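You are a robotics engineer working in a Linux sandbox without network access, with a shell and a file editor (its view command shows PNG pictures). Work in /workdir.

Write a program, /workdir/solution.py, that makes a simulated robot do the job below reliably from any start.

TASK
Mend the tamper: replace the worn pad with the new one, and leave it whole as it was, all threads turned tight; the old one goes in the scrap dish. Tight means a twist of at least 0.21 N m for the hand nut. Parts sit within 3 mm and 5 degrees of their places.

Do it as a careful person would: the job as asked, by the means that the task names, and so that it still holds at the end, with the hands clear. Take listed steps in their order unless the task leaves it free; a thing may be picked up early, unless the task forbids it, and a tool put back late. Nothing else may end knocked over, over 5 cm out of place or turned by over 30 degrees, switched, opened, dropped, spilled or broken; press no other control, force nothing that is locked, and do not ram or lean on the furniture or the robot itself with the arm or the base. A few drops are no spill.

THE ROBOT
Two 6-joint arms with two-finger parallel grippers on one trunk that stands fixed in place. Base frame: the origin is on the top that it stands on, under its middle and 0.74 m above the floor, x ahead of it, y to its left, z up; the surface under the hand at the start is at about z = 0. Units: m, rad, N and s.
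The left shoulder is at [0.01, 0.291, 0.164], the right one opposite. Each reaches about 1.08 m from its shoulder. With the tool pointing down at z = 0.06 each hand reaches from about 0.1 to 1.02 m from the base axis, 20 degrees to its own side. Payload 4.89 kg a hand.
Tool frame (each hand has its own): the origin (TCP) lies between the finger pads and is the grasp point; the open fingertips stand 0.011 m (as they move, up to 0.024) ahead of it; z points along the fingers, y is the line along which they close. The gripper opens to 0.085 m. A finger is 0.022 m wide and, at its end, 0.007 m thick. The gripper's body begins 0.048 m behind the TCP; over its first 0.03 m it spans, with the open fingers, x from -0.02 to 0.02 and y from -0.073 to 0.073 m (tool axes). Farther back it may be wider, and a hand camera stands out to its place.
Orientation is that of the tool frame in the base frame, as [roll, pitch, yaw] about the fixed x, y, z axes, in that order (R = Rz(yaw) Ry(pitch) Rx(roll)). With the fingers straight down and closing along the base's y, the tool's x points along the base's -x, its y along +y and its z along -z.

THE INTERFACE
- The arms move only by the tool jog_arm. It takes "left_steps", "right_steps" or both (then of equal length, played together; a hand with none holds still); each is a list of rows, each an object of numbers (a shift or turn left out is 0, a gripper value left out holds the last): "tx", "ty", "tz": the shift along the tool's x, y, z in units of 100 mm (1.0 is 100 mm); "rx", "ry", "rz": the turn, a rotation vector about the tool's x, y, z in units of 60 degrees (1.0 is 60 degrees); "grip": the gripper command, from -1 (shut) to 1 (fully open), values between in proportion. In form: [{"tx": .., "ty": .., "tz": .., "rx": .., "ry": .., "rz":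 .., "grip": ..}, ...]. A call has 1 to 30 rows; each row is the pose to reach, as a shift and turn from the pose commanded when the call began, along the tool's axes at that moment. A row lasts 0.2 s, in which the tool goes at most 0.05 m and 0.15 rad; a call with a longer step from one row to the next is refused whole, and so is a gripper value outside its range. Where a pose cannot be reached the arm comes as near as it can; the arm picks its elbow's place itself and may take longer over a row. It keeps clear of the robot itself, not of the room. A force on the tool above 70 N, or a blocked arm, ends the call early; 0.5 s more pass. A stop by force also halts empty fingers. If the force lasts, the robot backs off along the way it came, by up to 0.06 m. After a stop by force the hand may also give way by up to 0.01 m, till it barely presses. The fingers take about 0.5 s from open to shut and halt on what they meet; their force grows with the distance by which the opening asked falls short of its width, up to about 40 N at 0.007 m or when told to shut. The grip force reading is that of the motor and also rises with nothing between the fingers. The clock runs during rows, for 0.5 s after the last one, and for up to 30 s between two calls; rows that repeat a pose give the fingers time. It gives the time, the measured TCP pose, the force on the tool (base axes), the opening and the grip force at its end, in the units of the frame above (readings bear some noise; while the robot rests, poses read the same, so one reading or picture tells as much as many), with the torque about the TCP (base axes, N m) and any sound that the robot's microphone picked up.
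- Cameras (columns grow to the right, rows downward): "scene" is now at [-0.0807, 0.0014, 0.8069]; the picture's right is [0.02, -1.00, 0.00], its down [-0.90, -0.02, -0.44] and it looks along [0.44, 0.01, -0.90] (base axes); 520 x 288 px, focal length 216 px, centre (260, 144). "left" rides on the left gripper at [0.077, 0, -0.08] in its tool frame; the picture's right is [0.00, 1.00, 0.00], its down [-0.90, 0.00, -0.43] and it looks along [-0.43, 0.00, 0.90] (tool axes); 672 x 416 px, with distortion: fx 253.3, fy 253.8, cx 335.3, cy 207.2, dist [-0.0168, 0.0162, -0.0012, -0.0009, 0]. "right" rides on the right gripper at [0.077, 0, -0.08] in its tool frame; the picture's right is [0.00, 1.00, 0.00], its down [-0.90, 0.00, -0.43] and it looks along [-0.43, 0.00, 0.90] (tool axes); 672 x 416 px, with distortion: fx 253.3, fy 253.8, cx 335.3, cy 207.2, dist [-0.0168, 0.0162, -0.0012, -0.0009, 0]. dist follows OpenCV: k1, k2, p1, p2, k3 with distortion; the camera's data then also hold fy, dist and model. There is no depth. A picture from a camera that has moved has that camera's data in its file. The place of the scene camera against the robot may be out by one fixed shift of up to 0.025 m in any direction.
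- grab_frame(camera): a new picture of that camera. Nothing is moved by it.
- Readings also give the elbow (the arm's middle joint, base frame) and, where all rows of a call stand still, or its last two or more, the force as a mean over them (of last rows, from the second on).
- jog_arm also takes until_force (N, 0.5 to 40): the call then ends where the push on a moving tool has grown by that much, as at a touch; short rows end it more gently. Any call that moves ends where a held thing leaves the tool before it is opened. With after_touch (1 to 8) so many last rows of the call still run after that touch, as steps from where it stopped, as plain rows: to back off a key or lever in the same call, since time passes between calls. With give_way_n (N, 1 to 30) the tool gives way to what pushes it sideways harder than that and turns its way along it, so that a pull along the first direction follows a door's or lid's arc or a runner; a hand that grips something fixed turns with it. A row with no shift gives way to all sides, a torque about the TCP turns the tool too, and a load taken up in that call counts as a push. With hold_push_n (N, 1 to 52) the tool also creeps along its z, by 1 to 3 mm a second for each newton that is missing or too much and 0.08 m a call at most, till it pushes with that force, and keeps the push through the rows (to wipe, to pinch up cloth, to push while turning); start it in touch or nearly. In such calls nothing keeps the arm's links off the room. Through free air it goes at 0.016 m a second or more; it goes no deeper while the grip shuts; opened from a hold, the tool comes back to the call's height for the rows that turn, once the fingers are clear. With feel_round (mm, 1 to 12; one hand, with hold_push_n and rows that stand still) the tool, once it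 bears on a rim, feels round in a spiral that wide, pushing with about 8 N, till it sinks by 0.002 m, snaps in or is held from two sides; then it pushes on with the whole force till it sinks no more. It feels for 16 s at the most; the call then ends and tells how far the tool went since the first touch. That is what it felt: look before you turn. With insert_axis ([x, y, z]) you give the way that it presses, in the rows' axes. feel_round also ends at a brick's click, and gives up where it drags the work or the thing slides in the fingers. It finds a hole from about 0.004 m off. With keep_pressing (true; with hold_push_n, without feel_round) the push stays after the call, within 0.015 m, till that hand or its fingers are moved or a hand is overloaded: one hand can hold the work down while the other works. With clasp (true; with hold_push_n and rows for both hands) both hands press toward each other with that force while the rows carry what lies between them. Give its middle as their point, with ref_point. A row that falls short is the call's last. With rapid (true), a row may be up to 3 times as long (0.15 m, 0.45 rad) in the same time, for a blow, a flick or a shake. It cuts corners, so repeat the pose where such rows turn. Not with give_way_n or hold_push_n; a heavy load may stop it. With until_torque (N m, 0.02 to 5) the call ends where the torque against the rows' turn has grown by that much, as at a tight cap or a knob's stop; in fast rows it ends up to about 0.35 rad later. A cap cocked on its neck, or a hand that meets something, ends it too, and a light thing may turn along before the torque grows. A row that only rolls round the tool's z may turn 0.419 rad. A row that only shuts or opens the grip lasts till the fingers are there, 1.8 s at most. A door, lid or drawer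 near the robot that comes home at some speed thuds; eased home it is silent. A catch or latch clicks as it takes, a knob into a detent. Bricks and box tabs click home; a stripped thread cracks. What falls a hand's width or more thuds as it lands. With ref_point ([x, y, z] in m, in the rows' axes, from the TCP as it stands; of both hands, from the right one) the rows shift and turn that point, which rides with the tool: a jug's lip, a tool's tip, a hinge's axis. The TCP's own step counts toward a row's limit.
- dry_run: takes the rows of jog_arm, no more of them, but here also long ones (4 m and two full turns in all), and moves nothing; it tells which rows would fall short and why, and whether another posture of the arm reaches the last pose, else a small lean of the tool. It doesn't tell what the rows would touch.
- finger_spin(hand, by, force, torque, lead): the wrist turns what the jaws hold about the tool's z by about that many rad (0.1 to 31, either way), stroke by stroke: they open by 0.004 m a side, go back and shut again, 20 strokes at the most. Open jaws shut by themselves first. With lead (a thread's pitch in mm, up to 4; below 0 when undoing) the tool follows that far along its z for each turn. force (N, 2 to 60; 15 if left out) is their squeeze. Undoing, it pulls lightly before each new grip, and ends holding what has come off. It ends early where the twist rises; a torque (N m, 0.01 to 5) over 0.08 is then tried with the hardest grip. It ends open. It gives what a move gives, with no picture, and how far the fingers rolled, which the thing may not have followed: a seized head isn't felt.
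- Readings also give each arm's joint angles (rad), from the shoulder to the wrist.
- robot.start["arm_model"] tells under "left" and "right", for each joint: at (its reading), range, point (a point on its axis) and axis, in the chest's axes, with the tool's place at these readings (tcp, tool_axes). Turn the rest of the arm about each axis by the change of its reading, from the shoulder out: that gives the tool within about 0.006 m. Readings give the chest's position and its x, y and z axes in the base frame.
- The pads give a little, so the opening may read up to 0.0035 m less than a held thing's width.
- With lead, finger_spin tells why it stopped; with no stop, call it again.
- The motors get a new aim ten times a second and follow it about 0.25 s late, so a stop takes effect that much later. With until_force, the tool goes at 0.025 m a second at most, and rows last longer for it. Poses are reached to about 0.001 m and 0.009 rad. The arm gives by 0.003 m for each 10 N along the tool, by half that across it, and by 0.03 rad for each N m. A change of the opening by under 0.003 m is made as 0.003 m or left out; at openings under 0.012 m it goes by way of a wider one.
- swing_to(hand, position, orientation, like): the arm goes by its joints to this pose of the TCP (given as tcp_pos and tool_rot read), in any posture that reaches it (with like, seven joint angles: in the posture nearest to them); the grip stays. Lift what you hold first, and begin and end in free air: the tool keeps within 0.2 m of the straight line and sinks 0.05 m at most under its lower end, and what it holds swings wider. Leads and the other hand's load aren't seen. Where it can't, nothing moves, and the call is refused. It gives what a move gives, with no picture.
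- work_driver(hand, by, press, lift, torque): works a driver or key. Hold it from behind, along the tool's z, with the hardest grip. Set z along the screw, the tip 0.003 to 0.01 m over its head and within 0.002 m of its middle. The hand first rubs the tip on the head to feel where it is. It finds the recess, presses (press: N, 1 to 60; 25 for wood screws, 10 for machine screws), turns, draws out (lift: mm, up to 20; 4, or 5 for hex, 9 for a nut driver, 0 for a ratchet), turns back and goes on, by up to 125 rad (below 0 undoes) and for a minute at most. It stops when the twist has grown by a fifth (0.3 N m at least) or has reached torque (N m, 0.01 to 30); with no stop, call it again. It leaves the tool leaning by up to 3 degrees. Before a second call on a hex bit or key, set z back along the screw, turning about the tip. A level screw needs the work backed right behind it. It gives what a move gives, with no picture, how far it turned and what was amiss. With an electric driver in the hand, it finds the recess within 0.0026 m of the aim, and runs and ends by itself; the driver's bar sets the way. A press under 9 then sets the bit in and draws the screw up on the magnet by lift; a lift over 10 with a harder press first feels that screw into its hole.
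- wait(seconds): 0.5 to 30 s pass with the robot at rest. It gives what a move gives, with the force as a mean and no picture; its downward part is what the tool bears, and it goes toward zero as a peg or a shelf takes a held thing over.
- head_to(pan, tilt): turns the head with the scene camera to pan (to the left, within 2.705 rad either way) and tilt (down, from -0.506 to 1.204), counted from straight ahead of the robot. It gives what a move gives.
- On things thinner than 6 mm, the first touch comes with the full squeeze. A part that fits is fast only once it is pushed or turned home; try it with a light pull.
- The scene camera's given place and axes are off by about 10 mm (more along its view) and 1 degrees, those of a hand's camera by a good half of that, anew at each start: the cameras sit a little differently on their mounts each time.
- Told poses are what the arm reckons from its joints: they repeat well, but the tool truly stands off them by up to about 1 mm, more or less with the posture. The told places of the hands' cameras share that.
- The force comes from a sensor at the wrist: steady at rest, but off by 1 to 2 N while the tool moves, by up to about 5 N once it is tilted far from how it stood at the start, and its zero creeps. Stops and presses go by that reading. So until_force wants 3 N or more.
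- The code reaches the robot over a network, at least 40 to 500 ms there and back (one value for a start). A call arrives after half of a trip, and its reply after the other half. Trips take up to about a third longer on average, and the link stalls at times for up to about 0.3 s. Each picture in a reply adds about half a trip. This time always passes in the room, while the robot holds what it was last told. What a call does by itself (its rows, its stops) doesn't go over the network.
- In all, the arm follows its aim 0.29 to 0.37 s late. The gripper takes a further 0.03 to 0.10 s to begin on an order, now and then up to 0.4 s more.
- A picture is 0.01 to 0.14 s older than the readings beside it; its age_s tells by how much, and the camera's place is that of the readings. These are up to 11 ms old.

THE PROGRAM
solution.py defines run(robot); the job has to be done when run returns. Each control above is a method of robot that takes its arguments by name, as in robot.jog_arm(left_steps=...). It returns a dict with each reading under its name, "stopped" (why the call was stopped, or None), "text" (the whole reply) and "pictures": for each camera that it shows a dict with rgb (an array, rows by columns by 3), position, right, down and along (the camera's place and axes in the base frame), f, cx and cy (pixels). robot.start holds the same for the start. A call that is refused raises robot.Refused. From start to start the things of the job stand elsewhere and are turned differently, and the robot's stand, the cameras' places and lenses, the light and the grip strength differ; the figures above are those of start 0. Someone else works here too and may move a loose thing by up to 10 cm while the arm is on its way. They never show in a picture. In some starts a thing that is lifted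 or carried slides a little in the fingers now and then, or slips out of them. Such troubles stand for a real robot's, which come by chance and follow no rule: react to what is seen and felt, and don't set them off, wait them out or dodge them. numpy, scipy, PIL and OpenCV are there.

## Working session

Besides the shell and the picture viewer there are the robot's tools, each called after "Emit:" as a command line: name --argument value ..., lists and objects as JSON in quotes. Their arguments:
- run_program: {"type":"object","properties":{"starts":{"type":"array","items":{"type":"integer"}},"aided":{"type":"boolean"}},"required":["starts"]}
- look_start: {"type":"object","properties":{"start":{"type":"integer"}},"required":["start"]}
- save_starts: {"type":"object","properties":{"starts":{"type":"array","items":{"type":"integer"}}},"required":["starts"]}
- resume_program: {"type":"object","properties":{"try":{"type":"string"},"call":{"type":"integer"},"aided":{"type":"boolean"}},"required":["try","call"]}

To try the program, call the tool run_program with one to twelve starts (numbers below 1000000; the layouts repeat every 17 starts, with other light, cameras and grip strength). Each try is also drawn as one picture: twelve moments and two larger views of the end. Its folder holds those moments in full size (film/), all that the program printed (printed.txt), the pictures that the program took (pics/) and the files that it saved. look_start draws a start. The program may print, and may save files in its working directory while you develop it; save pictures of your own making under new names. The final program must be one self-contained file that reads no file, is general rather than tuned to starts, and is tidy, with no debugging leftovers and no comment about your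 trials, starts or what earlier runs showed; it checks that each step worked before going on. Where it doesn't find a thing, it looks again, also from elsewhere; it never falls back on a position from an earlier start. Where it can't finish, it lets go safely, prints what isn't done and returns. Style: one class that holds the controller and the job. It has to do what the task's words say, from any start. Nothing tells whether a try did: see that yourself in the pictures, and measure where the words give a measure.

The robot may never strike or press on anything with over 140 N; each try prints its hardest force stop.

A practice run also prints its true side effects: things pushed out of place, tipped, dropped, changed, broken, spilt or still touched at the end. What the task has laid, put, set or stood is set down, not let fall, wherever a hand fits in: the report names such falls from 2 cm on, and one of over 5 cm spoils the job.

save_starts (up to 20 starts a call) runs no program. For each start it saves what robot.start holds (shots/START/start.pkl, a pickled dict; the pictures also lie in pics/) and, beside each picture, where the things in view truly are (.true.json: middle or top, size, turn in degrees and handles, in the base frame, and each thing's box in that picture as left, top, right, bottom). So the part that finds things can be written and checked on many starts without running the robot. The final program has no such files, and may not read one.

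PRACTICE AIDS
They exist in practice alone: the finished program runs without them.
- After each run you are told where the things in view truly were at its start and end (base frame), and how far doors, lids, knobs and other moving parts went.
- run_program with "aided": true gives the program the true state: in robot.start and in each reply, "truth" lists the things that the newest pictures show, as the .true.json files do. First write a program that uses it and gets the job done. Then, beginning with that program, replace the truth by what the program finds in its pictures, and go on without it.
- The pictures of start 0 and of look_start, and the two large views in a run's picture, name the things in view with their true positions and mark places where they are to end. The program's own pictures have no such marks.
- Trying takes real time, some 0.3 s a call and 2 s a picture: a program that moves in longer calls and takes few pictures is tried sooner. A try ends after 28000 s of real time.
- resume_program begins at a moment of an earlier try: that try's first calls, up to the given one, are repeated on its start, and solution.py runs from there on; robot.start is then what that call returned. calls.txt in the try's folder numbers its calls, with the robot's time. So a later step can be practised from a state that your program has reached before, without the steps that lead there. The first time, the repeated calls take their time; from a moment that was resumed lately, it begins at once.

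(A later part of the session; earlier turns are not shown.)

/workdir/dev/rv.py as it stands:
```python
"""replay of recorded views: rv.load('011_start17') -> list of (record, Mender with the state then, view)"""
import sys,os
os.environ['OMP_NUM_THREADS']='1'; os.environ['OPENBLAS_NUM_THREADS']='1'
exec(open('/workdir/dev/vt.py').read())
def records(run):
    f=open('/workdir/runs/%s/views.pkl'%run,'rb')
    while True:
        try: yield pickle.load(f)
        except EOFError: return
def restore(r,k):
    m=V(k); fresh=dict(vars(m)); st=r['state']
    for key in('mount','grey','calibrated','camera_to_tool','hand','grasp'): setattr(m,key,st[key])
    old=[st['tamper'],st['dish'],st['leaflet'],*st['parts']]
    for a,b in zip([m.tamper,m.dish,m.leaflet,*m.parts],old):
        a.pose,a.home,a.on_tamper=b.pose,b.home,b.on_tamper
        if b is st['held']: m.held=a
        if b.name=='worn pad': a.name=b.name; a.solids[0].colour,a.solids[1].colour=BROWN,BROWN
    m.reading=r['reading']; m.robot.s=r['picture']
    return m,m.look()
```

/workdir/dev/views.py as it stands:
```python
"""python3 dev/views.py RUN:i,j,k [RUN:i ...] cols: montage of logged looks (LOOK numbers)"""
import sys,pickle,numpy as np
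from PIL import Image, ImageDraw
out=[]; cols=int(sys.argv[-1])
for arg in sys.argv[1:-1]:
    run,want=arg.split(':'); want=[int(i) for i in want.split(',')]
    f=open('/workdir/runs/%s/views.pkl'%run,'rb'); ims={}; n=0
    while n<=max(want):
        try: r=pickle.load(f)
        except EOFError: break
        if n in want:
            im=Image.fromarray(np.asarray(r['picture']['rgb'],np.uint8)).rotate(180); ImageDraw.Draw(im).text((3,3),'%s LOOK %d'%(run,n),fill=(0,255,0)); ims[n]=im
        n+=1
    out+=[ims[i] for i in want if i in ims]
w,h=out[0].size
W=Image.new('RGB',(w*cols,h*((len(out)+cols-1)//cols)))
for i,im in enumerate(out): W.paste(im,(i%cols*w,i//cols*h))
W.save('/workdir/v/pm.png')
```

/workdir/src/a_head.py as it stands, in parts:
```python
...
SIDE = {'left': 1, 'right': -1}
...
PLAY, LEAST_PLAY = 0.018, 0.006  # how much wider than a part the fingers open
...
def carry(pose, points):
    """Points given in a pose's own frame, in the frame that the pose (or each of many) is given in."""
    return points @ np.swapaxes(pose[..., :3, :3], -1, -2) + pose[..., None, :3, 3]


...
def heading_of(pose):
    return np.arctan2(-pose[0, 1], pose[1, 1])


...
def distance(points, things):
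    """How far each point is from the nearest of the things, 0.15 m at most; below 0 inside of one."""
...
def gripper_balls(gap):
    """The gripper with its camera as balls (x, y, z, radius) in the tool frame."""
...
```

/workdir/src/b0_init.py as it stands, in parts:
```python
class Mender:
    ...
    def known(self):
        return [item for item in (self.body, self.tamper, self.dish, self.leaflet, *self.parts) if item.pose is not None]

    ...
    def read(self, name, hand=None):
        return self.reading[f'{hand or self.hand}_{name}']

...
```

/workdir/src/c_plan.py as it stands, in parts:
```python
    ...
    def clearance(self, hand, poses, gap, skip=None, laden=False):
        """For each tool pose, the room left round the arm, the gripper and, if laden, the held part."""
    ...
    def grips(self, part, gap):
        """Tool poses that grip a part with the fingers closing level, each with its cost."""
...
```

View /workdir/v/pm.png

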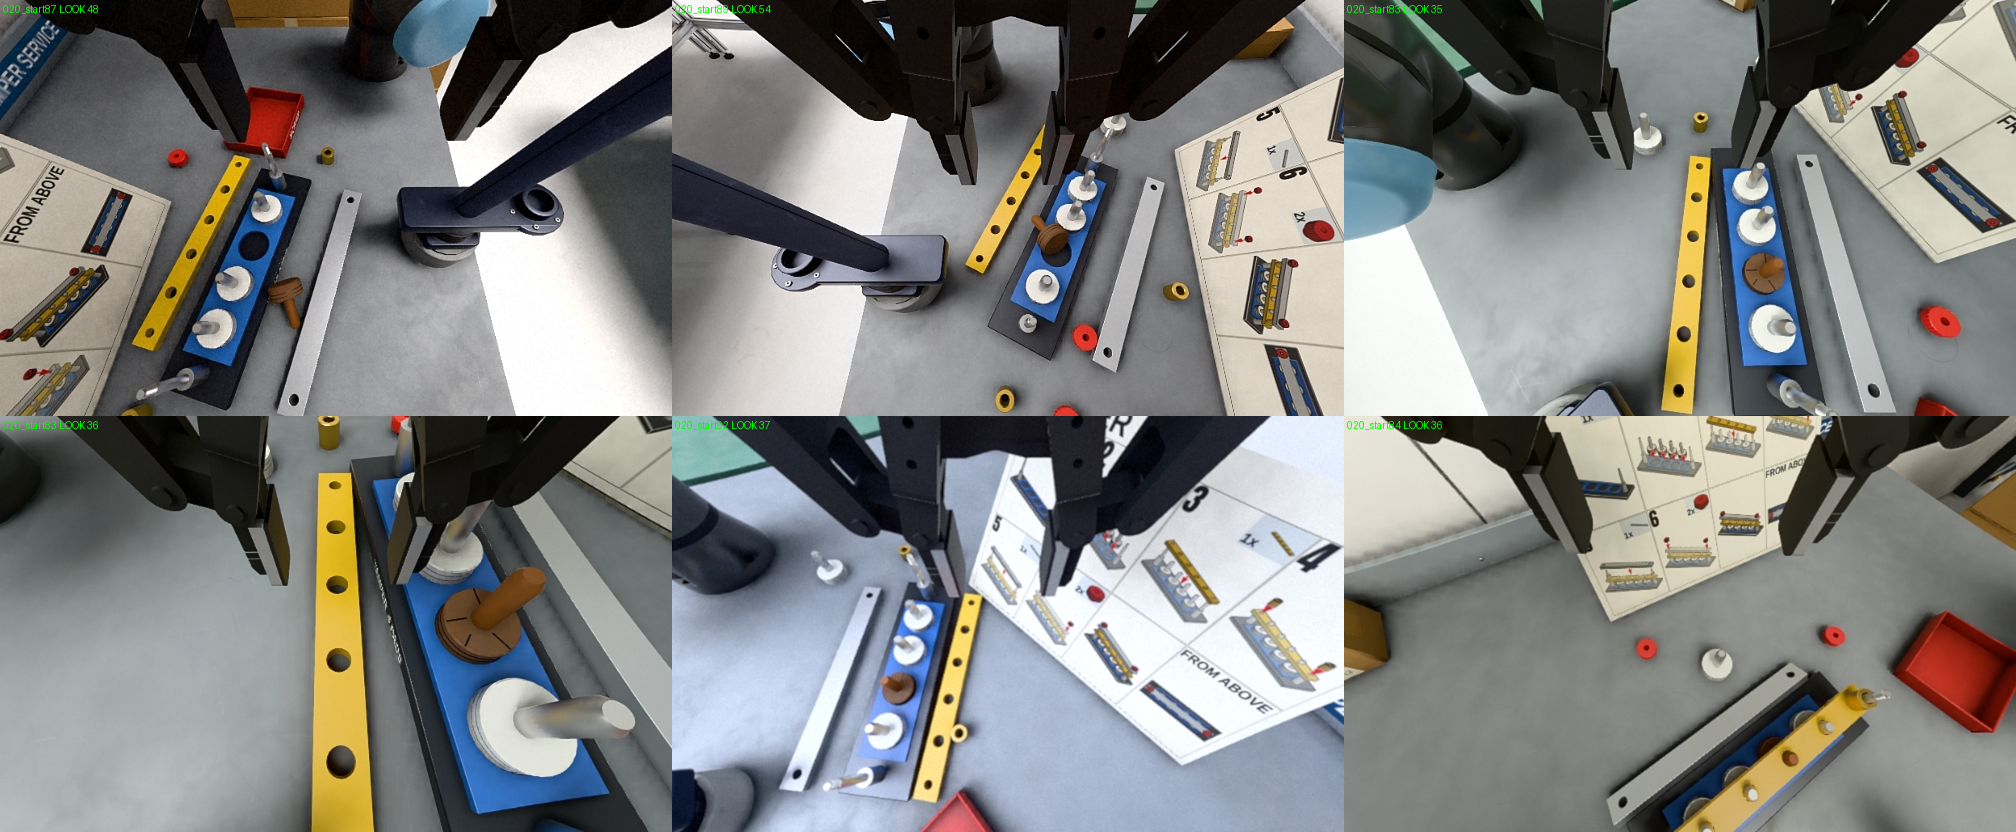

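```bash
cd /workdir; cat > dev/t25.py <<'E'
exec(open('/workdir/dev/rv.py').read())
for run,k,i,name in (('020_start87',87,50,'worn pad'),('020_start89',89,56,'worn pad'),('020_start83',83,38,'guide bar'),('020_start92',92,39,'guide bar')):
    R=list(records(run)); m,v=restore(R[i],k)
    w=[p for p in m.parts if p.name==name][0]
    print(run,np.round(w.pose[:3,3],3), 'tamper frame',np.round((inv(m.tamper.pose)@w.pose)[:3,[3,2,0]].T,3).tolist())
    for gap in (w.width+PLAY,w.width+LEAST_PLAY):
        for cost,pose in m.grips(w,gap):
            B=gripper_balls(gap); c=carry(pose,B[:,:3])
            d={o.name+str(j):(distance(c,[o])-B[:,3]) for j,o in enumerate(m.known()) if o is not w}
            worst=min(d,key=lambda n:d[n].min())
            print(' gap',round(gap,3),'cost',round(cost,2),'h',round(np.degrees(heading_of(pose))),'z',round(pose[2,3],3),[round(float(m.clearance(h,[pose],gap,w)[0]),4) for h in SIDE],worst,round(d[worst].min(),4),np.round(B[d[worst].argmin()],3))
E
python3 dev/t25.py
```

```text
020_start87 [0.222 0.074 0.028] tamper frame [[-0.012, -0.061, 0.028], [-0.774, -0.526, -0.352], [0.291, 0.198, -0.936]]
 gap 0.032 cost 0.0 h -72 z 0.026 [-0.0072, -0.0072] top bar12 -0.0072 [ 0.006 -0.02   0.018  0.006]
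 gap 0.032 cost 0.8 h -72 z 0.03 [-0.0072, -0.0072] top bar12 -0.0072 [ 0.006 -0.02   0.018  0.006]
 gap 0.032 cost 1.55 h -72 z 0.031 [-0.0044, -0.0044] top bar12 -0.0044 [ 0.    -0.02   0.018  0.006]
 gap 0.032 cost 1.0 h -72 z 0.028 [-0.0057, -0.0057] top bar12 -0.0057 [ 0.006 -0.02   0.018  0.006]
 gap 0.032 cost 1.8 h -72 z 0.032 [-0.0057, -0.0057] top bar12 -0.0057 [ 0.006 -0.02   0.018  0.006]
 gap 0.032 cost 0.0 h 108 z 0.026 [-0.0072, -0.0072] top bar12 -0.0072 [-0.006  0.02   0.018  0.006]
 gap 0.032 cost 0.8 h 108 z 0.03 [-0.0072, -0.0072] top bar12 -0.0072 [-0.006  0.02   0.018  0.006]
 gap 0.032 cost 0.75 h 108 z 0.027 [-0.0061, -0.0061] top bar12 -0.0061 [-0.006  0.02   0.018  0.006]
 gap 0.032 cost 1.55 h 108 z 0.031 [-0.0061, -0.0061] top bar12 -0.0061 [-0.006  0.02   0.018  0.006]
 gap 0.032 cost 1.38 h 108 z 0.028 [-1.0, -0.0051] top bar12 -0.0051 [-0.006  0.02   0.018  0.006]
 gap 0.032 cost 2.17 h 108 z 0.032 [-1.0, -0.0051] top bar12 -0.0051 [-0.006  0.02   0.018  0.006]
 gap 0.032 cost 2.0 h 108 z 0.026 [-1.0, -0.0056] top bar12 -0.0056 [-0.006  0.02   0.011  0.006]
 gap 0.032 cost 2.8 h 108 z 0.03 [-1.0, -0.0039] top bar12 -0.0039 [-0.006  0.02   0.018  0.006]
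 gap 0.032 cost 2.88 h 108 z 0.022 [-1.0, -0.0059] top bar12 -0.0059 [-0.006  0.02   0.011  0.006]
 gap 0.032 cost 3.67 h 108 z 0.026 [-1.0, -0.0041] top bar12 -0.0041 [-0.006  0.02   0.011  0.006]
 gap 0.02 cost 0.0 h -72 z 0.026 [-0.0022, -0.0022] top bar12 -0.0022 [ 0.006 -0.014  0.019  0.006]
 gap 0.02 cost 0.8 h -72 z 0.03 [-0.0022, -0.0022] top bar12 -0.0022 [ 0.006 -0.014  0.019  0.006]
 gap 0.02 cost 1.0 h -72 z 0.028 [-0.0021, -0.0021] top bar12 -0.0021 [ 0.006 -0.014  0.012  0.006]
 gap 0.02 cost 1.8 h -72 z 0.032 [-0.0005, -0.0005] top bar12 -0.0005 [ 0.006 -0.014  0.019  0.006]
 gap 0.02 cost 0.0 h 108 z 0.026 [-0.0022, -0.0022] top bar12 -0.0022 [-0.006  0.014  0.019  0.006]
 gap 0.02 cost 0.8 h 108 z 0.03 [-0.0022, -0.0022] top bar12 -0.0022 [-0.006  0.014  0.019  0.006]
 gap 0.02 cost 0.75 h 108 z 0.027 [-0.0022, -0.0022] top bar12 -0.0022 [-0.006  0.014  0.012  0.006]
 gap 0.02 cost 1.55 h 108 z 0.031 [-0.001, -0.001] top bar12 -0.001 [-0.006  0.014  0.019  0.006]
 gap 0.02 cost 1.38 h 108 z 0.028 [-1.0, -0.0019] top bar12 -0.0019 [-0.006  0.014  0.012  0.006]
 gap 0.02 cost 2.17 h 108 z 0.032 [-1.0, -0.0001] top bar12 -0.0001 [-0.006  0.014  0.012  0.006]
 gap 0.02 cost 2.0 h 108 z 0.026 [-1.0, -0.0014] top bar12 -0.0014 [-0.006  0.014  0.012  0.006]
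 gap 0.02 cost 2.8 h 108 z 0.03 [-1.0, -0.0003] top bar12 -0.0003 [-0.006  0.014  0.012  0.006]
 gap 0.02 cost 2.88 h 108 z 0.022 [-1.0, -0.004] top bar12 -0.004 [-0.006  0.014  0.005  0.006]
 gap 0.02 cost 3.67 h 108 z 0.026 [-1.0, -0.0014] top bar12 -0.0014 [-0.006  0.014  0.005  0.006]
020_start89 [0.215 0.037 0.04 ] tamper frame [[0.024, -0.004, 0.04], [-0.532, -0.782, -0.326], [0.183, 0.27, -0.945]]
 gap 0.032 cost 0.0 h -61 z 0.039 [-0.0078, -0.0078] pad6 -0.0078 [ 0.     0.037 -0.046  0.021]
 gap 0.032 cost 0.8 h -61 z 0.043 [-0.0049, -0.0049] pad6 -0.0049 [ 0.     0.037 -0.046  0.021]
 gap 0.032 cost 1.55 h -61 z 0.043 [-0.0105, -0.0105] pad6 -0.0105 [ 0.     0.037 -0.046  0.021]
 gap 0.032 cost 1.0 h -61 z 0.038 [-0.0082, -0.0082] tamper1 -0.0082 [0.006 0.02  0.018 0.006]
 gap 0.032 cost 1.8 h -61 z 0.042 [-0.0042, -0.0042] tamper1 -0.0042 [0.006 0.02  0.018 0.006]
 gap 0.032 cost 0.0 h 119 z 0.039 [-0.0078, -0.0078] pad6 -0.0078 [ 0.    -0.037 -0.046  0.021]
 gap 0.032 cost 0.8 h 119 z 0.043 [-0.0049, -0.0049] pad6 -0.0049 [ 0.    -0.037 -0.046  0.021]
 gap 0.032 cost 0.75 h 119 z 0.039 [-0.0077, -0.0077] tamper1 -0.0077 [-0.006 -0.02   0.018  0.006]
 gap 0.032 cost 1.55 h 119 z 0.043 [-0.0038, -0.0038] tamper1 -0.0038 [-0.006 -0.02   0.018  0.006]
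 gap 0.032 cost 1.38 h 119 z 0.037 [-0.0087, -0.0087] tamper1 -0.0087 [-0.006 -0.02   0.018  0.006]
 gap 0.032 cost 2.17 h 119 z 0.041 [-0.0047, -0.0047] tamper1 -0.0047 [-0.006 -0.02   0.018  0.006]
 gap 0.032 cost 2.0 h 119 z 0.036 [-1.0, -0.0088] tamper1 -0.0088 [-0.006 -0.02   0.018  0.006]
 gap 0.032 cost 2.8 h 119 z 0.04 [-1.0, -0.0052] tamper1 -0.0052 [-0.006 -0.02   0.018  0.006]
 gap 0.032 cost 2.88 h 119 z 0.032 [-1.0, -0.0089] tamper1 -0.0089 [-0.006 -0.02   0.018  0.006]
 gap 0.032 cost 3.67 h 119 z 0.036 [-1.0, -0.0049] tamper1 -0.0049 [-0.006 -0.02   0.018  0.006]
 gap 0.02 cost 0.0 h -61 z 0.039 [-0.0071, -0.0071] tamper1 -0.0071 [-0.006  0.014  0.019  0.006]
 gap 0.02 cost 0.8 h -61 z 0.043 [-0.004, -0.004] pad6 -0.004 [ 0.     0.033 -0.045  0.021]
 gap 0.02 cost 1.0 h -61 z 0.038 [-0.0066, -0.0066] tamper1 -0.0066 [0.    0.014 0.019 0.006]
 gap 0.02 cost 1.8 h -61 z 0.042 [-0.005, -0.005] tamper1 -0.005 [0.006 0.014 0.019 0.006]
 gap 0.02 cost 0.0 h 119 z 0.039 [-0.0071, -0.0071] tamper1 -0.0071 [ 0.    -0.014  0.019  0.006]
 gap 0.02 cost 0.8 h 119 z 0.043 [-0.004, -0.004] pad6 -0.004 [ 0.    -0.033 -0.045  0.021]
 gap 0.02 cost 0.75 h 119 z 0.039 [-0.0068, -0.0068] tamper1 -0.0068 [ 0.    -0.014  0.019  0.006]
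 gap 0.02 cost 1.55 h 119 z 0.043 [-0.0043, -0.0043] tamper1 -0.0043 [-0.006 -0.014  0.019  0.006]
 gap 0.02 cost 1.38 h 119 z 0.037 [-0.0063, -0.0063] tamper1 -0.0063 [-0.006 -0.014  0.019  0.006]
 gap 0.02 cost 2.17 h 119 z 0.041 [-0.0056, -0.0056] tamper1 -0.0056 [-0.006 -0.014  0.019  0.006]
 gap 0.02 cost 2.0 h 119 z 0.036 [-1.0, -0.0081] tamper1 -0.0081 [-0.006 -0.014  0.019  0.006]
 gap 0.02 cost 2.8 h 119 z 0.04 [-1.0, -0.0059] tamper1 -0.0059 [-0.006 -0.014  0.019  0.006]
 gap 0.02 cost 2.88 h 119 z 0.032 [-1.0, -0.0087] tamper1 -0.0087 [-0.006 -0.014  0.019  0.006]
 gap 0.02 cost 3.67 h 119 z 0.036 [-1.0, -0.0053] tamper1 -0.0053 [-0.006 -0.014  0.019  0.006]
020_start83 [ 0.199  0.066 -0.   ] tamper frame [[0.005, -0.08, -0.0], [0.0, 0.0, 1.0], [0.992, -0.127, 0.0]]
 gap 0.048 cost 0.0 h 42 z 0.025 [0.0014, 0.0014] tamper1 0.0014 [-0.006 -0.028  0.016  0.006]
 gap 0.048 cost 0.75 h 42 z 0.027 [0.0015, 0.0015] tamper1 0.0015 [-0.006 -0.028  0.016  0.006]
 gap 0.048 cost 1.38 h 42 z 0.028 [0.0014, 0.0014] tamper1 0.0014 [-0.006 -0.028  0.009  0.006]
 gap 0.048 cost 2.0 h 42 z 0.026 [0.0013, 0.0013] tamper1 0.0013 [-0.006 -0.028  0.009  0.006]
 gap 0.048 cost 1.0 h 42 z 0.028 [0.0013, 0.0013] tamper1 0.0013 [-0.006 -0.028  0.016  0.006]
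 gap 0.048 cost 0.0 h -138 z 0.025 [0.0014, 0.0014] tamper1 0.0014 [0.006 0.028 0.016 0.006]
 gap 0.048 cost 0.75 h -138 z 0.027 [0.0013, 0.0013] tamper1 0.0013 [0.006 0.028 0.016 0.006]
 gap 0.048 cost 1.38 h -138 z 0.028 [0.0017, 0.0017] tamper1 0.0017 [0.006 0.028 0.016 0.006]
 gap 0.048 cost 2.0 h -138 z 0.026 [0.0019, 0.0019] tamper1 0.0019 [0.    0.028 0.016 0.006]
 gap 0.048 cost 1.0 h -138 z 0.028 [0.0016, 0.0016] tamper1 0.0016 [0.006 0.028 0.009 0.006]
 gap 0.036 cost 0.0 h 42 z 0.025 [0.0073, 0.0073] tamper1 0.0073 [-0.006 -0.022  0.018  0.006]
 gap 0.036 cost 0.75 h 42 z 0.027 [0.0073, 0.0073] tamper1 0.0073 [-0.006 -0.022  0.011  0.006]
 gap 0.036 cost 1.38 h 42 z 0.028 [0.0073, 0.0073] tamper1 0.0073 [-0.006 -0.022  0.011  0.006]
 gap 0.036 cost 2.0 h 42 z 0.026 [0.0067, 0.0067] tamper1 0.0067 [ 0.    -0.034 -0.024  0.017]
 gap 0.036 cost 1.0 h 42 z 0.028 [0.0072, 0.0072] tamper1 0.0072 [-0.006 -0.022  0.018  0.006]
 gap 0.036 cost 0.0 h -138 z 0.025 [0.0073, 0.0073] tamper1 0.0073 [0.006 0.022 0.018 0.006]
 gap 0.036 cost 0.75 h -138 z 0.027 [0.0072, 0.0072] tamper1 0.0072 [0.006 0.022 0.018 0.006]
 gap 0.036 cost 1.38 h -138 z 0.028 [0.0072, 0.0072] tamper1 0.0072 [0.006 0.022 0.018 0.006]
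 gap 0.036 cost 2.0 h -138 z 0.026 [0.0077, 0.0077] tamper1 0.0077 [0.006 0.022 0.018 0.006]
 gap 0.036 cost 1.0 h -138 z 0.028 [0.0073, 0.0073] tamper1 0.0073 [0.006 0.022 0.011 0.006]
020_start92 [ 0.332 -0.002  0.   ] tamper frame [[0.004, 0.07, -0.0], [0.0, 0.0, 1.0], [0.999, -0.035, 0.0]]
 gap 0.048 cost 0.0 h 52 z 0.026 [-0.0089, -0.0089] tamper1 -0.0089 [0.006 0.028 0.016 0.006]
 gap 0.048 cost 0.75 h 52 z 0.027 [-0.0085, -0.0085] tamper1 -0.0085 [-0.006  0.028  0.016  0.006]
 gap 0.048 cost 1.38 h 52 z 0.028 [-0.0086, -0.0086] tamper1 -0.0086 [-0.006  0.028  0.016  0.006]
 gap 0.048 cost 2.0 h 52 z 0.026 [-0.0086, -0.0086] tamper1 -0.0086 [-0.006  0.028  0.016  0.006]
 gap 0.048 cost 1.0 h 52 z 0.028 [-0.0089, -0.0089] tamper1 -0.0089 [0.006 0.028 0.016 0.006]
 gap 0.048 cost 0.0 h -128 z 0.026 [-0.0089, -1.0] tamper1 -0.0089 [-0.006 -0.028  0.016  0.006]
 gap 0.048 cost 0.75 h -128 z 0.027 [-0.0089, -0.0089] tamper1 -0.0089 [-0.006 -0.028  0.016  0.006]
 gap 0.048 cost 1.38 h -128 z 0.028 [-0.0088, -0.0088] tamper1 -0.0088 [-0.006 -0.028  0.016  0.006]
 gap 0.048 cost 2.0 h -128 z 0.026 [-0.0088, -0.0088] tamper1 -0.0088 [-0.006 -0.028  0.016  0.006]
 gap 0.048 cost 1.0 h -128 z 0.028 [-0.0085, -1.0] tamper1 -0.0085 [ 0.006 -0.028  0.016  0.006]
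 gap 0.036 cost 0.0 h 52 z 0.026 [-0.0029, -0.0029] tamper1 -0.0029 [0.006 0.022 0.018 0.006]
 gap 0.036 cost 0.75 h 52 z 0.027 [-0.003, -0.003] tamper1 -0.003 [0.006 0.022 0.018 0.006]
 gap 0.036 cost 1.38 h 52 z 0.028 [-0.0028, -0.0028] tamper1 -0.0028 [0.    0.022 0.018 0.006]
 gap 0.036 cost 2.0 h 52 z 0.026 [-0.0028, -0.0028] tamper1 -0.0028 [0.    0.022 0.018 0.006]
 gap 0.036 cost 1.0 h 52 z 0.028 [-0.0029, -0.0029] tamper1 -0.0029 [0.006 0.022 0.011 0.006]
 gap 0.036 cost 0.0 h -128 z 0.026 [-0.0029, -1.0] tamper1 -0.0029 [-0.006 -0.022  0.018  0.006]
 gap 0.036 cost 0.75 h -128 z 0.027 [-0.0029, -0.0029] tamper1 -0.0029 [-0.006 -0.022  0.011  0.006]
 gap 0.036 cost 1.38 h -128 z 0.028 [-0.0029, -0.0029] tamper1 -0.0029 [-0.006 -0.022  0.011  0.006]
 gap 0.036 cost 2.0 h -128 z 0.026 [-0.0029, -0.0029] tamper1 -0.0029 [-0.006 -0.022  0.011  0.006]
 gap 0.036 cost 1.0 h -128 z 0.028 [-0.003, -1.0] tamper1 -0.003 [-0.006 -0.022  0.018  0.006]
```

```bash
cd /workdir; awk '$1>=205 && $1<=660' runs/020_start93/log.txt | grep -v -E "in_reach|approach\(" | cut -c1-175 | head -110
```

```text
 207.2   roll(-5.51, -0.001096, 0.41) -> False right <0.3904 0.1290 0.1375 h-147.2 t0.3> F [-3.0, 2.4, 0.4] T -0.04 g 0.0292
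 208.3   holds_fast() -> True right <0.3904 0.1290 0.1375 h-147.2 t0.3> F [-1.7, 4.8, -6.3] T -0.03 g 0.0292
 210.1   set_gap(0.04) -> None right <0.3904 0.1290 0.1375 h-147.2 t0.3> F [0.1, 0.3, 0.3] T -0.01 g 0.04
 213.8   roll(5.51, 0.003) -> False right <0.3919 0.1286 0.1373 h-103.2 t0.1> F [-0.5, 0.5, -0.5] T -0.01 g 0.04
 214.9   set_gap(0) -> None right <0.3908 0.1288 0.1376 h-103.1 t0.1> F [-2.3, 1.2, 0.2] T 0.0 g 0.03
 218.8   roll(-5.51, -0.001096, 0.41) -> False right <0.3909 0.1288 0.1384 h-147.3 t0.2> F [-3.4, 2.1, 0.0] T 0.0 g 0.03
 219.9   holds_fast() -> False right <0.3909 0.1285 0.1406 h-147.3 t0.1> F [-2.1, 2.7, -1.2] T -0.01 g 0.03
 219.9  lift(hand nut)
 221.7   rise(0.0214, 0.01, until_force=15) -> False right <0.3918 0.1282 0.1623 h-147.4 t0.1> F [-0.3, 0.7, -1.0] T -0.01 g 0.03
 221.7  lay_down(None)
 221.7   carry_to(None)
 221.7     DROP hand nut row 0 of 7
 224.0 recover()
 225.1  set_gap(0.04) -> None right <0.3933 0.0956 0.1497 h-152.2 t0.2> F [-0.2, 0.7, -0.1] T 0.0 g 0.04
 226.8  rise(0.0203, 0.01, until_force=30) -> False right <0.3933 0.0955 0.1692 h-152.2 t0.2> F [-0.1, -0.1, -0.8] T -0.02 g 0.04
 226.8 CALL 130
 226.8 bring(hand nut, None)
 226.8  reach_for(hand nut, None)
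 226.8   .. -> None right <0.3933 0.0955 0.1692 h-152.2 t0.2> F [-0.1, -0.1, -0.8] T -0.02 g 0.04
 226.8   .. -> None right <0.3933 0.0955 0.1692 h-152.2 t0.2> F [-0.1, -0.1, -0.8] T -0.02 g 0.04
 226.8   find(hand nut)
 228.8    .. -> [<0.3509 0.0280 0.3000 h-150.0 t0.0>] right <0.3510 0.0271 0.3003 h-150.3 t0.4> F [-0.2, 0.8, -0.2] T -0.01 g 0.04
 228.8    LOOK 28 call 133 hand nut d(-2.6 33.3 109.5) y0.0 t0; leaflet d(-2.9 -1.3 0.0) y0.3 t0
 230.9    .. -> [<0.4362 0.1634 0.3000 h-150.0 t0.0>] right <0.4351 0.1642 0.2993 h-149.7 t0.6> F [0.3, -0.3, 0.1] T 0.0 g 0.04
 230.9    LOOK 29 call 136 hand nut d(-2.6 33.3 109.5) y0.0 t0; leaflet d(-2.9 -1.3 0.0) y0.3 t0
 230.9    recognise(hand nut, [view view]) -> True <0.3971 0.1320 0.1324 h-147.9 t31.7>
 263.0    .. -> [<0.4397 0.0643 0.3000 h-180.0 t0.0>] right <0.4398 0.0639 0.3000 h179.8 t0.1> F [-0.2, 0.9, 0.1] T -0.03 g 0.04
 263.0    LOOK 30 call 139 hand nut d(-2.3 -0.7 -7.2) y0.0 t0; leaflet d(-2.9 -1.3 0.0) y0.3 t0
 265.1    .. -> [<0.3546 0.1998 0.3000 h-180.0 t0.0>] right <0.3561 0.2005 0.3003 h179.9 t0.0> F [0.2, 0.2, 0.2] T -0.01 g 0.04
 265.1    LOOK 31 call 142 hand nut d(-2.3 -0.7 -7.2) y0.0 t0; leaflet d(-2.9 -1.3 0.0) y0.3 t0
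 265.1    recognise(hand nut, [view view]) -> False <0.3971 0.1320 0.1324 h-147.9 t31.7>
 265.1     park()
 305.7    .. -> [<0.4200 0.2000 0.3800 h-0.0 t25.8>] left <0.4210 0.2005 0.3805 h0.5 t25.7> F [-0.6, -0.3, 0.7] T 0.03 g 0.0851
 305.7    LOOK 32 call 147 hand nut d(-2.3 -0.7 -7.2) y0.0 t0; leaflet d(-2.9 -1.3 0.0) y0.3 t0
 305.7    recognise(hand nut, [view view]) -> True <0.3950 0.1372 0.1302 h-108.4 t47.2>
 338.1    .. -> [<0.4709 0.1120 0.3000 h-30.0 t0.0>] left <0.4695 0.1115 0.2989 h-30.0 t0.6> F [-0.3, -0.8, 0.6] T 0.0 g 0.0851
 338.1    LOOK 33 call 150 hand nut d(-2.0 -2.3 -6.4) y0.0 t0; leaflet d(-2.9 -1.3 0.0) y0.3 t0
 339.9    .. -> [<0.3190 0.1625 0.3000 h-30.0 t0.0>] left <0.3204 0.1628 0.2997 h-29.9 t0.3> F [0.3, -1.0, 0.8] T 0.01 g 0.0851
 339.9    LOOK 34 call 153 hand nut d(-2.0 -2.3 -6.4) y0.0 t0; leaflet d(-2.9 -1.3 0.0) y0.3 t0
 339.9    recognise(hand nut, [view view]) -> False <0.3950 0.1372 0.1302 h-108.4 t47.2>
 372.2    .. -> [<0.3200 0.0000 0.3800 h-0.0 t25.8>] left <0.3200 -0.0005 0.3798 h-0.2 t25.9> F [-0.7, -0.3, 0.6] T 0.04 g 0.0851
 372.2    LOOK 35 call 156 hand nut d(-2.0 -2.3 -6.4) y0.0 t0; leaflet d(-2.9 -1.3 0.0) y0.3 t0
 372.2    recognise(hand nut, [view view]) -> False <0.3950 0.1372 0.1302 h-108.4 t47.2>
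 404.6    .. -> [<0.5400 0.0000 0.3800 h-0.0 t25.8>] left <0.5397 0.0006 0.3796 h-0.2 t26.0> F [-1.1, -0.9, 0.5] T 0.0 g 0.0851
 404.6    LOOK 36 call 159 hand nut d(-2.0 -2.3 -6.4) y0.0 t0; leaflet d(-2.9 -1.3 0.0) y0.3 t0
 404.6    recognise(hand nut, [view view]) -> True <0.3970 0.1213 0.1290 h122.8 t54.1>
 436.9    .. -> [<0.3297 0.0780 0.3000 h-30.0 t0.0>] left <0.3305 0.0769 0.2992 h-29.8 t0.3> F [-0.6, -1.0, 0.7] T 0.01 g 0.0851
 436.9    LOOK 37 call 162 hand nut d(-2.2 1.9 -6.1) y0.0 t0; leaflet d(-2.9 -1.3 0.0) y0.3 t0
 439.0    .. -> [<0.4643 0.1646 0.3000 h0.0 t0.0>] left <0.4644 0.1645 0.3007 h-0.2 t0.1> F [0.0, -0.8, 0.0] T 0.01 g 0.0851
 439.0    LOOK 38 call 165 hand nut d(-2.2 1.9 -6.1) y0.0 t0; leaflet d(-2.9 -1.3 0.0) y0.3 t0
 439.0    recognise(hand nut, [view view]) -> True <0.3922 0.1256 0.1110 h98.2 t18.6>
 439.0   find(hand nut) -> None <0.3922 0.1256 0.1110 h98.2 t18.6>
 467.1   .. -> [<0.3916 0.1298 0.2400 h-81.8 t0.0> <0.3916 0.1298 0.1364 h-81.8 t0.0>] left <0.3914 0.1293 0.2398 h-81.8 t0.2> F [-0.2, -1.0, 0.4] T 0.01 g 0.0851
 468.2   set_gap(0.048) -> None left <0.3914 0.1293 0.2397 h-81.8 t0.2> F [-0.4, -0.7, 0.5] T 0.01 g 0.0485
 468.2   LOOK 39 call 169 leaflet d(-2.9 -1.3 0.0) y0.3 t0
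 468.2   refine(hand nut, [view]) -> 0.8592 <0.3917 0.1265 0.1110 h92.6 t18.6>
 469.7   move(<0.3915 0.1307 0.1620 h-87.4 t0.0>) -> False left <0.3917 0.1309 0.1616 h-87.2 t0.1> F [-0.3, -1.0, 0.4] T 0.04 g 0.0485
 469.7   LOOK 40 call 171 leaflet d(-2.9 -1.3 0.0) y0.3 t0
 469.7   refine(hand nut, [view view], 0.002) -> 0.7105 <0.3925 0.1268 0.1110 h102.7 t18.6>
 472.4   settle(<0.3916 0.1310 0.1620 h-77.3 t0.0>) -> None left <0.3916 0.1314 0.1616 h-77.5 t0.1> F [-0.4, -0.7, 1.4] T 0.0 g 0.0485
 474.3   rise(-0.02525, 0.01, until_force=8) -> False left <0.3915 0.1314 0.1363 h-77.5 t0.1> F [-0.5, -1.0, 0.9] T 0.03 g 0.0485
 476.1  set_gap(0) -> None left <0.3909 0.1312 0.1367 h-77.6 t0.3> F [-3.8, -2.1, 1.8] T -0.02 g 0.0296
 476.1  lift(hand nut)
 477.3   rise(0.0253, 0.01, until_force=15) -> True left <0.3908 0.1314 0.1367 h-77.5 t0.2> F [1.6, -1.1, 0.8] T 0.01 g 0.0296
 477.3   !! lift(hand nut) RuntimeError('the hand nut sticks')
 477.3 recover()
 478.4  set_gap(0.04) -> None left <0.3910 0.1314 0.1368 h-77.5 t0.2> F [0.1, -0.4, 1.3] T 0.02 g 0.0403
 480.7  rise(0.0332, 0.01, until_force=30) -> False left <0.3912 0.1315 0.1699 h-77.5 t0.2> F [0.2, -1.5, 0.3] T -0.01 g 0.0403
 480.7 CALL 178
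 480.7 bring(hand nut, None)
 480.7  reach_for(hand nut, None)
 484.2   .. -> [<0.3916 0.1287 0.2400 h-163.0 t0.0> <0.3916 0.1287 0.1360 h-163.0 t0.0>] left <0.3912 0.1286 0.2400 h-162.8 t0.3> F [-0.3, -0.9, 0.1] T 0.0 g 0.0403
 485.4   set_gap(0.048) -> None left <0.3912 0.1286 0.2400 h-162.8 t0.3> F [-0.4, -1.1, 0.1] T 0.01 g 0.0485
 485.4   LOOK 41 call 182 leaflet d(-2.9 -1.3 0.0) y0.3 t0
 485.4   refine(tamper, [view]) -> 0.698 <0.2630 0.0907 0.0000 h-162.9 t0.0>
 486.9   move(<0.3920 0.1303 0.1620 h-162.9 t0.0>) -> False left <0.3919 0.1311 0.1616 h-162.8 t0.2> F [-0.4, -0.5, 1.2] T 0.01 g 0.0485
 486.9   LOOK 42 call 184 leaflet d(-2.9 -1.3 0.0) y0.3 t0
 486.9   refine(tamper, [view view], 0.002) -> 0.6655 <0.2631 0.0905 0.0000 h-163.0 t0.0>
 488.3   settle(<0.3921 0.1301 0.1620 h-163.0 t0.0>) -> None left <0.3921 0.1299 0.1616 h-162.8 t0.2> F [-1.1, -0.2, 1.5] T 0.0 g 0.0485
 490.3   rise(-0.0256, 0.01, until_force=8) -> False left <0.3921 0.1298 0.1356 h-162.8 t0.2> F [0.1, -0.7, 1.8] T 0.03 g 0.0485
 492.1  set_gap(0) -> None left <0.3921 0.1300 0.1358 h-162.8 t0.2> F [0.0, -0.5, 1.6] T 0.01 g 0.0292
 492.1  unscrew(hand nut)
 495.6   roll(-5.32, -0.001058, 0.41) -> False left <0.3912 0.1297 0.1357 h141.3 t0.5> F [-3.3, -1.6, 0.2] T -0.43 g 0.0289
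 496.8   holds_fast() -> False left <0.3918 0.1296 0.1394 h142.1 t0.6> F [-2.8, -0.4, -0.6] T 0.0 g 0.0289
 496.8  lift(hand nut)
 498.6   rise(0.0226, 0.01, until_force=15) -> False left <0.3921 0.1300 0.1626 h141.9 t0.6> F [-0.2, -0.6, 0.1] T -0.01 g 0.0289
 498.6  lay_down(None)
 498.6   carry_to(None)
 503.1    .. -> [<0.4041 -0.0720 0.0856 h21.9 t0.0> <0.4041 -0.0720 0.0256 h21.9 t0.0>] left <0.4037 -0.0724 0.0867 h21.7 t0.3> F [-0.6, -0.8, 0.9] T 0.01 g 0.0289
 509.6   rise(-0.055, 0.002, until_force=5) -> False left <0.4036 -0.0722 0.0318 h21.8 t0.4> F [0.4, 0.3, 1.4] T 0.02 g 0.0289
 511.4   rise(-0.0462, 0.002, until_force=5) -> True left <0.4036 -0.0725 0.0264 h21.8 t0.4> F [-0.2, -0.9, 1.9] T 0.02 g 0.0289
 512.5   set_gap(0.048) -> None left <0.4036 -0.0725 0.0263 h21.8 t0.4> F [-0.3, -0.8, 1.8] T 0.02 g 0.0481
 513.9   rise(0.06) -> False left <0.4035 -0.0723 0.0864 h21.8 t0.4> F [-0.8, -0.1, 0.0] T 0.02 g 0.0481
 513.9 CALL 196
 513.9 bring(hand nut, None)
 513.9  reach_for(hand nut, None)
 522.8   .. -> [<0.1340 0.0509 0.2400 h137.0 t0.0> <0.1340 0.0509 0.1280 h137.0 t0.0>] left <0.1344 0.0515 0.2406 h136.8 t0.2> F [-0.1, -1.2, 1.0] T 0.02 g 0.0481
 523.7   set_gap(0.048) -> None left <0.1345 0.0515 0.2406 h136.8 t0.2> F [0.2, -1.5, 0.8] T 0.01 g 0.0481
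 523.7   LOOK 43 call 201 
 523.7   refine(tamper, [view]) -> 0.7892 <0.2625 0.0904 0.0000 h-162.9 t0.0>
 525.2   move(<0.1335 0.0507 0.1620 h137.1 t0.0>) -> False left <0.1326 0.0507 0.1613 h136.8 t0.3> F [0.2, -1.2, 0.8] T 0.0 g 0.0481
 525.2   LOOK 44 call 203 
 525.2   refine(tamper, [view view], 0.002) -> 0.7799 <0.2626 0.0906 0.0000 h-162.8 t0.0>
 528.9   settle(<0.1336 0.0508 0.1620 h137.2 t0.0>) -> None left <0.1338 0.0505 0.1624 h136.8 t0.4> F [0.0, -0.6, 0.8] T 0.0 g 0.0481
 531.2   rise(-0.0344, 0.01, until_force=8) -> False left <0.1340 0.0504 0.1285 h136.8 t0.4> F [-0.5, 0.1, 0.2] T 0.02 g 0.0481
 532.5  set_gap(0) -> None left <0.1335 0.0502 0.1288 h136.8 t0.3> F [-3.9, -0.8, 2.9] T 0.13 g 0.03
 532.5  unscrew(hand nut)
 535.2   roll(-3.61, -0.0007182, 0.41) -> False left <0.1321 0.0511 0.1297 h-16.0 t0.1> F [-8.7, -1.4, 3.1] T -0.01 g 0.03
 536.4   holds_fast() -> True left <0.1321 0.0511 0.1297 h-15.9 t0.1> F [-6.6, -2.6, -5.6] T 0.01 g 0.03
 538.0   set_gap(0.04) -> None left <0.1321 0.0511 0.1297 h-15.7 t0.1> F [0.1, -1.1, 0.3] T 0.02 g 0.0403
```

```bash
cd /workdir; awk '$1>=615 && $1<=720' runs/020_start93/log.txt | grep -v -E "in_reach|approach\(" | cut -c1-175 | head -40; grep -n -i -E "thud" runs/020_start93/raw.txt | cut -c1-600 | head -5; python3 dev/views.py 020_start93:44,45,46,47 2
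```

```text
 615.4   roll(3.61, 0.003) -> False left <0.1337 0.0507 0.1367 h136.2 t0.4> F [-1.0, 0.1, 0.6] T 0.04 g 0.0403
 616.5   set_gap(0) -> None left <0.1335 0.0506 0.1368 h136.2 t0.5> F [-1.6, -0.1, 1.8] T 0.04 g 0.0296
 619.3   roll(-3.61, -0.0007182, 0.41) -> False left <0.1317 0.0514 0.1373 h-16.7 t0.2> F [-9.4, 3.3, 3.2] T -0.01 g 0.0296
 620.4   holds_fast() -> True left <0.1317 0.0514 0.1374 h-16.6 t0.3> F [-6.6, -0.7, -5.7] T 0.0 g 0.0296
 622.0   set_gap(0.04) -> None left <0.1317 0.0514 0.1373 h-16.5 t0.3> F [-0.9, -0.3, 1.1] T 0.01 g 0.0407
 624.7   roll(3.609, 0.002) -> False left <0.1337 0.0508 0.1389 h136.3 t0.4> F [-0.4, -0.3, 1.0] T 0.01 g 0.0407
 625.9   set_gap(0) -> None left <0.1336 0.0506 0.1391 h136.3 t0.4> F [-1.7, -0.9, 1.3] T 0.02 g 0.03
 628.6   roll(-3.61, -0.0007182, 0.41) -> False left <0.1324 0.0512 0.1394 h-16.8 t0.2> F [-5.5, 2.0, 1.9] T 0.01 g 0.03
 629.7   holds_fast() -> False left <0.1327 0.0514 0.1414 h-16.5 t0.1> F [-7.5, 1.6, -0.3] T 0.02 g 0.03
 629.7  lift(hand nut)
 631.5   rise(0.0206, 0.01, until_force=15) -> False left <0.1340 0.0507 0.1635 h-16.8 t0.5> F [-0.8, -0.9, 0.6] T 0.02 g 0.03
 631.5  lay_down(None)
 631.5   carry_to(None)
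 631.5     DROP hand nut row 1 of 22
 634.1 recover()
 635.3  set_gap(0.04) -> None left <0.1337 0.0511 0.1888 h-16.8 t0.4> F [-0.9, 0.4, 0.3] T 0.01 g 0.04
 636.4  rise(0, 0.01, until_force=30) -> False left <0.1337 0.0511 0.1888 h-16.8 t0.4> F [-1.0, 0.0, 0.5] T 0.01 g 0.04
 636.4 CALL 265
 636.4 bring(hand nut, None)
 636.4  reach_for(hand nut, None)
 636.4   .. -> None left <0.1337 0.0511 0.1888 h-16.8 t0.4> F [-1.0, 0.0, 0.5] T 0.01 g 0.04
 636.4   .. -> None left <0.1337 0.0511 0.1888 h-16.8 t0.4> F [-1.0, 0.0, 0.5] T 0.01 g 0.04
 636.4   find(hand nut)
 638.3    .. -> [<0.0796 0.1091 0.3000 h-30.0 t0.0>] left <0.0800 0.1096 0.3005 h-29.8 t0.2> F [0.5, -0.2, 1.4] T 0.0 g 0.04
 638.3    LOOK 45 call 268 hand nut d(-808.4 -1929.8 -733.5) y0.0 t90
 640.4    .. -> [<0.1892 -0.0074 0.3000 h-30.0 t0.0>] left <0.1899 -0.0081 0.2988 h-29.7 t0.3> F [-1.6, 0.4, 1.3] T 0.02 g 0.04
 640.4    LOOK 46 call 271 hand nut d(-912.4 -2282.8 -733.5) y0.0 t90
 640.4    recognise(hand nut, [view view]) -> False <0.1344 0.0508 0.0000 h43.2 t0.0>
 672.7    .. -> [<0.3200 0.0000 0.3800 h-0.0 t25.8>] left <0.3205 -0.0004 0.3798 h-0.3 t26.3> F [-1.4, -0.5, 1.2] T 0.02 g 0.04
 672.7    LOOK 47 call 274 hand nut d(-912.4 -2282.8 -733.5) y0.0 t90; leaflet d(-2.9 -1.3 0.0) y0.3 t0
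 672.7    recognise(hand nut, [view view]) -> False <0.1344 0.0508 0.0000 h43.2 t0.0>
 705.1    .. -> [<0.4200 0.2000 0.3800 h-0.0 t25.8>] left <0.4189 0.2002 0.3790 h0.2 t26.0> F [-1.4, -0.7, 1.4] T 0.01 g 0.04
 705.1    LOOK 48 call 277 hand nut d(-912.4 -2282.8 -733.5) y0.0 t90; leaflet d(-2.9 -1.3 0.0) y0.3 t0
 705.1    recognise(hand nut, [view view]) -> True <0.4009 -0.0789 0.0195 h78.9 t79.0>
```

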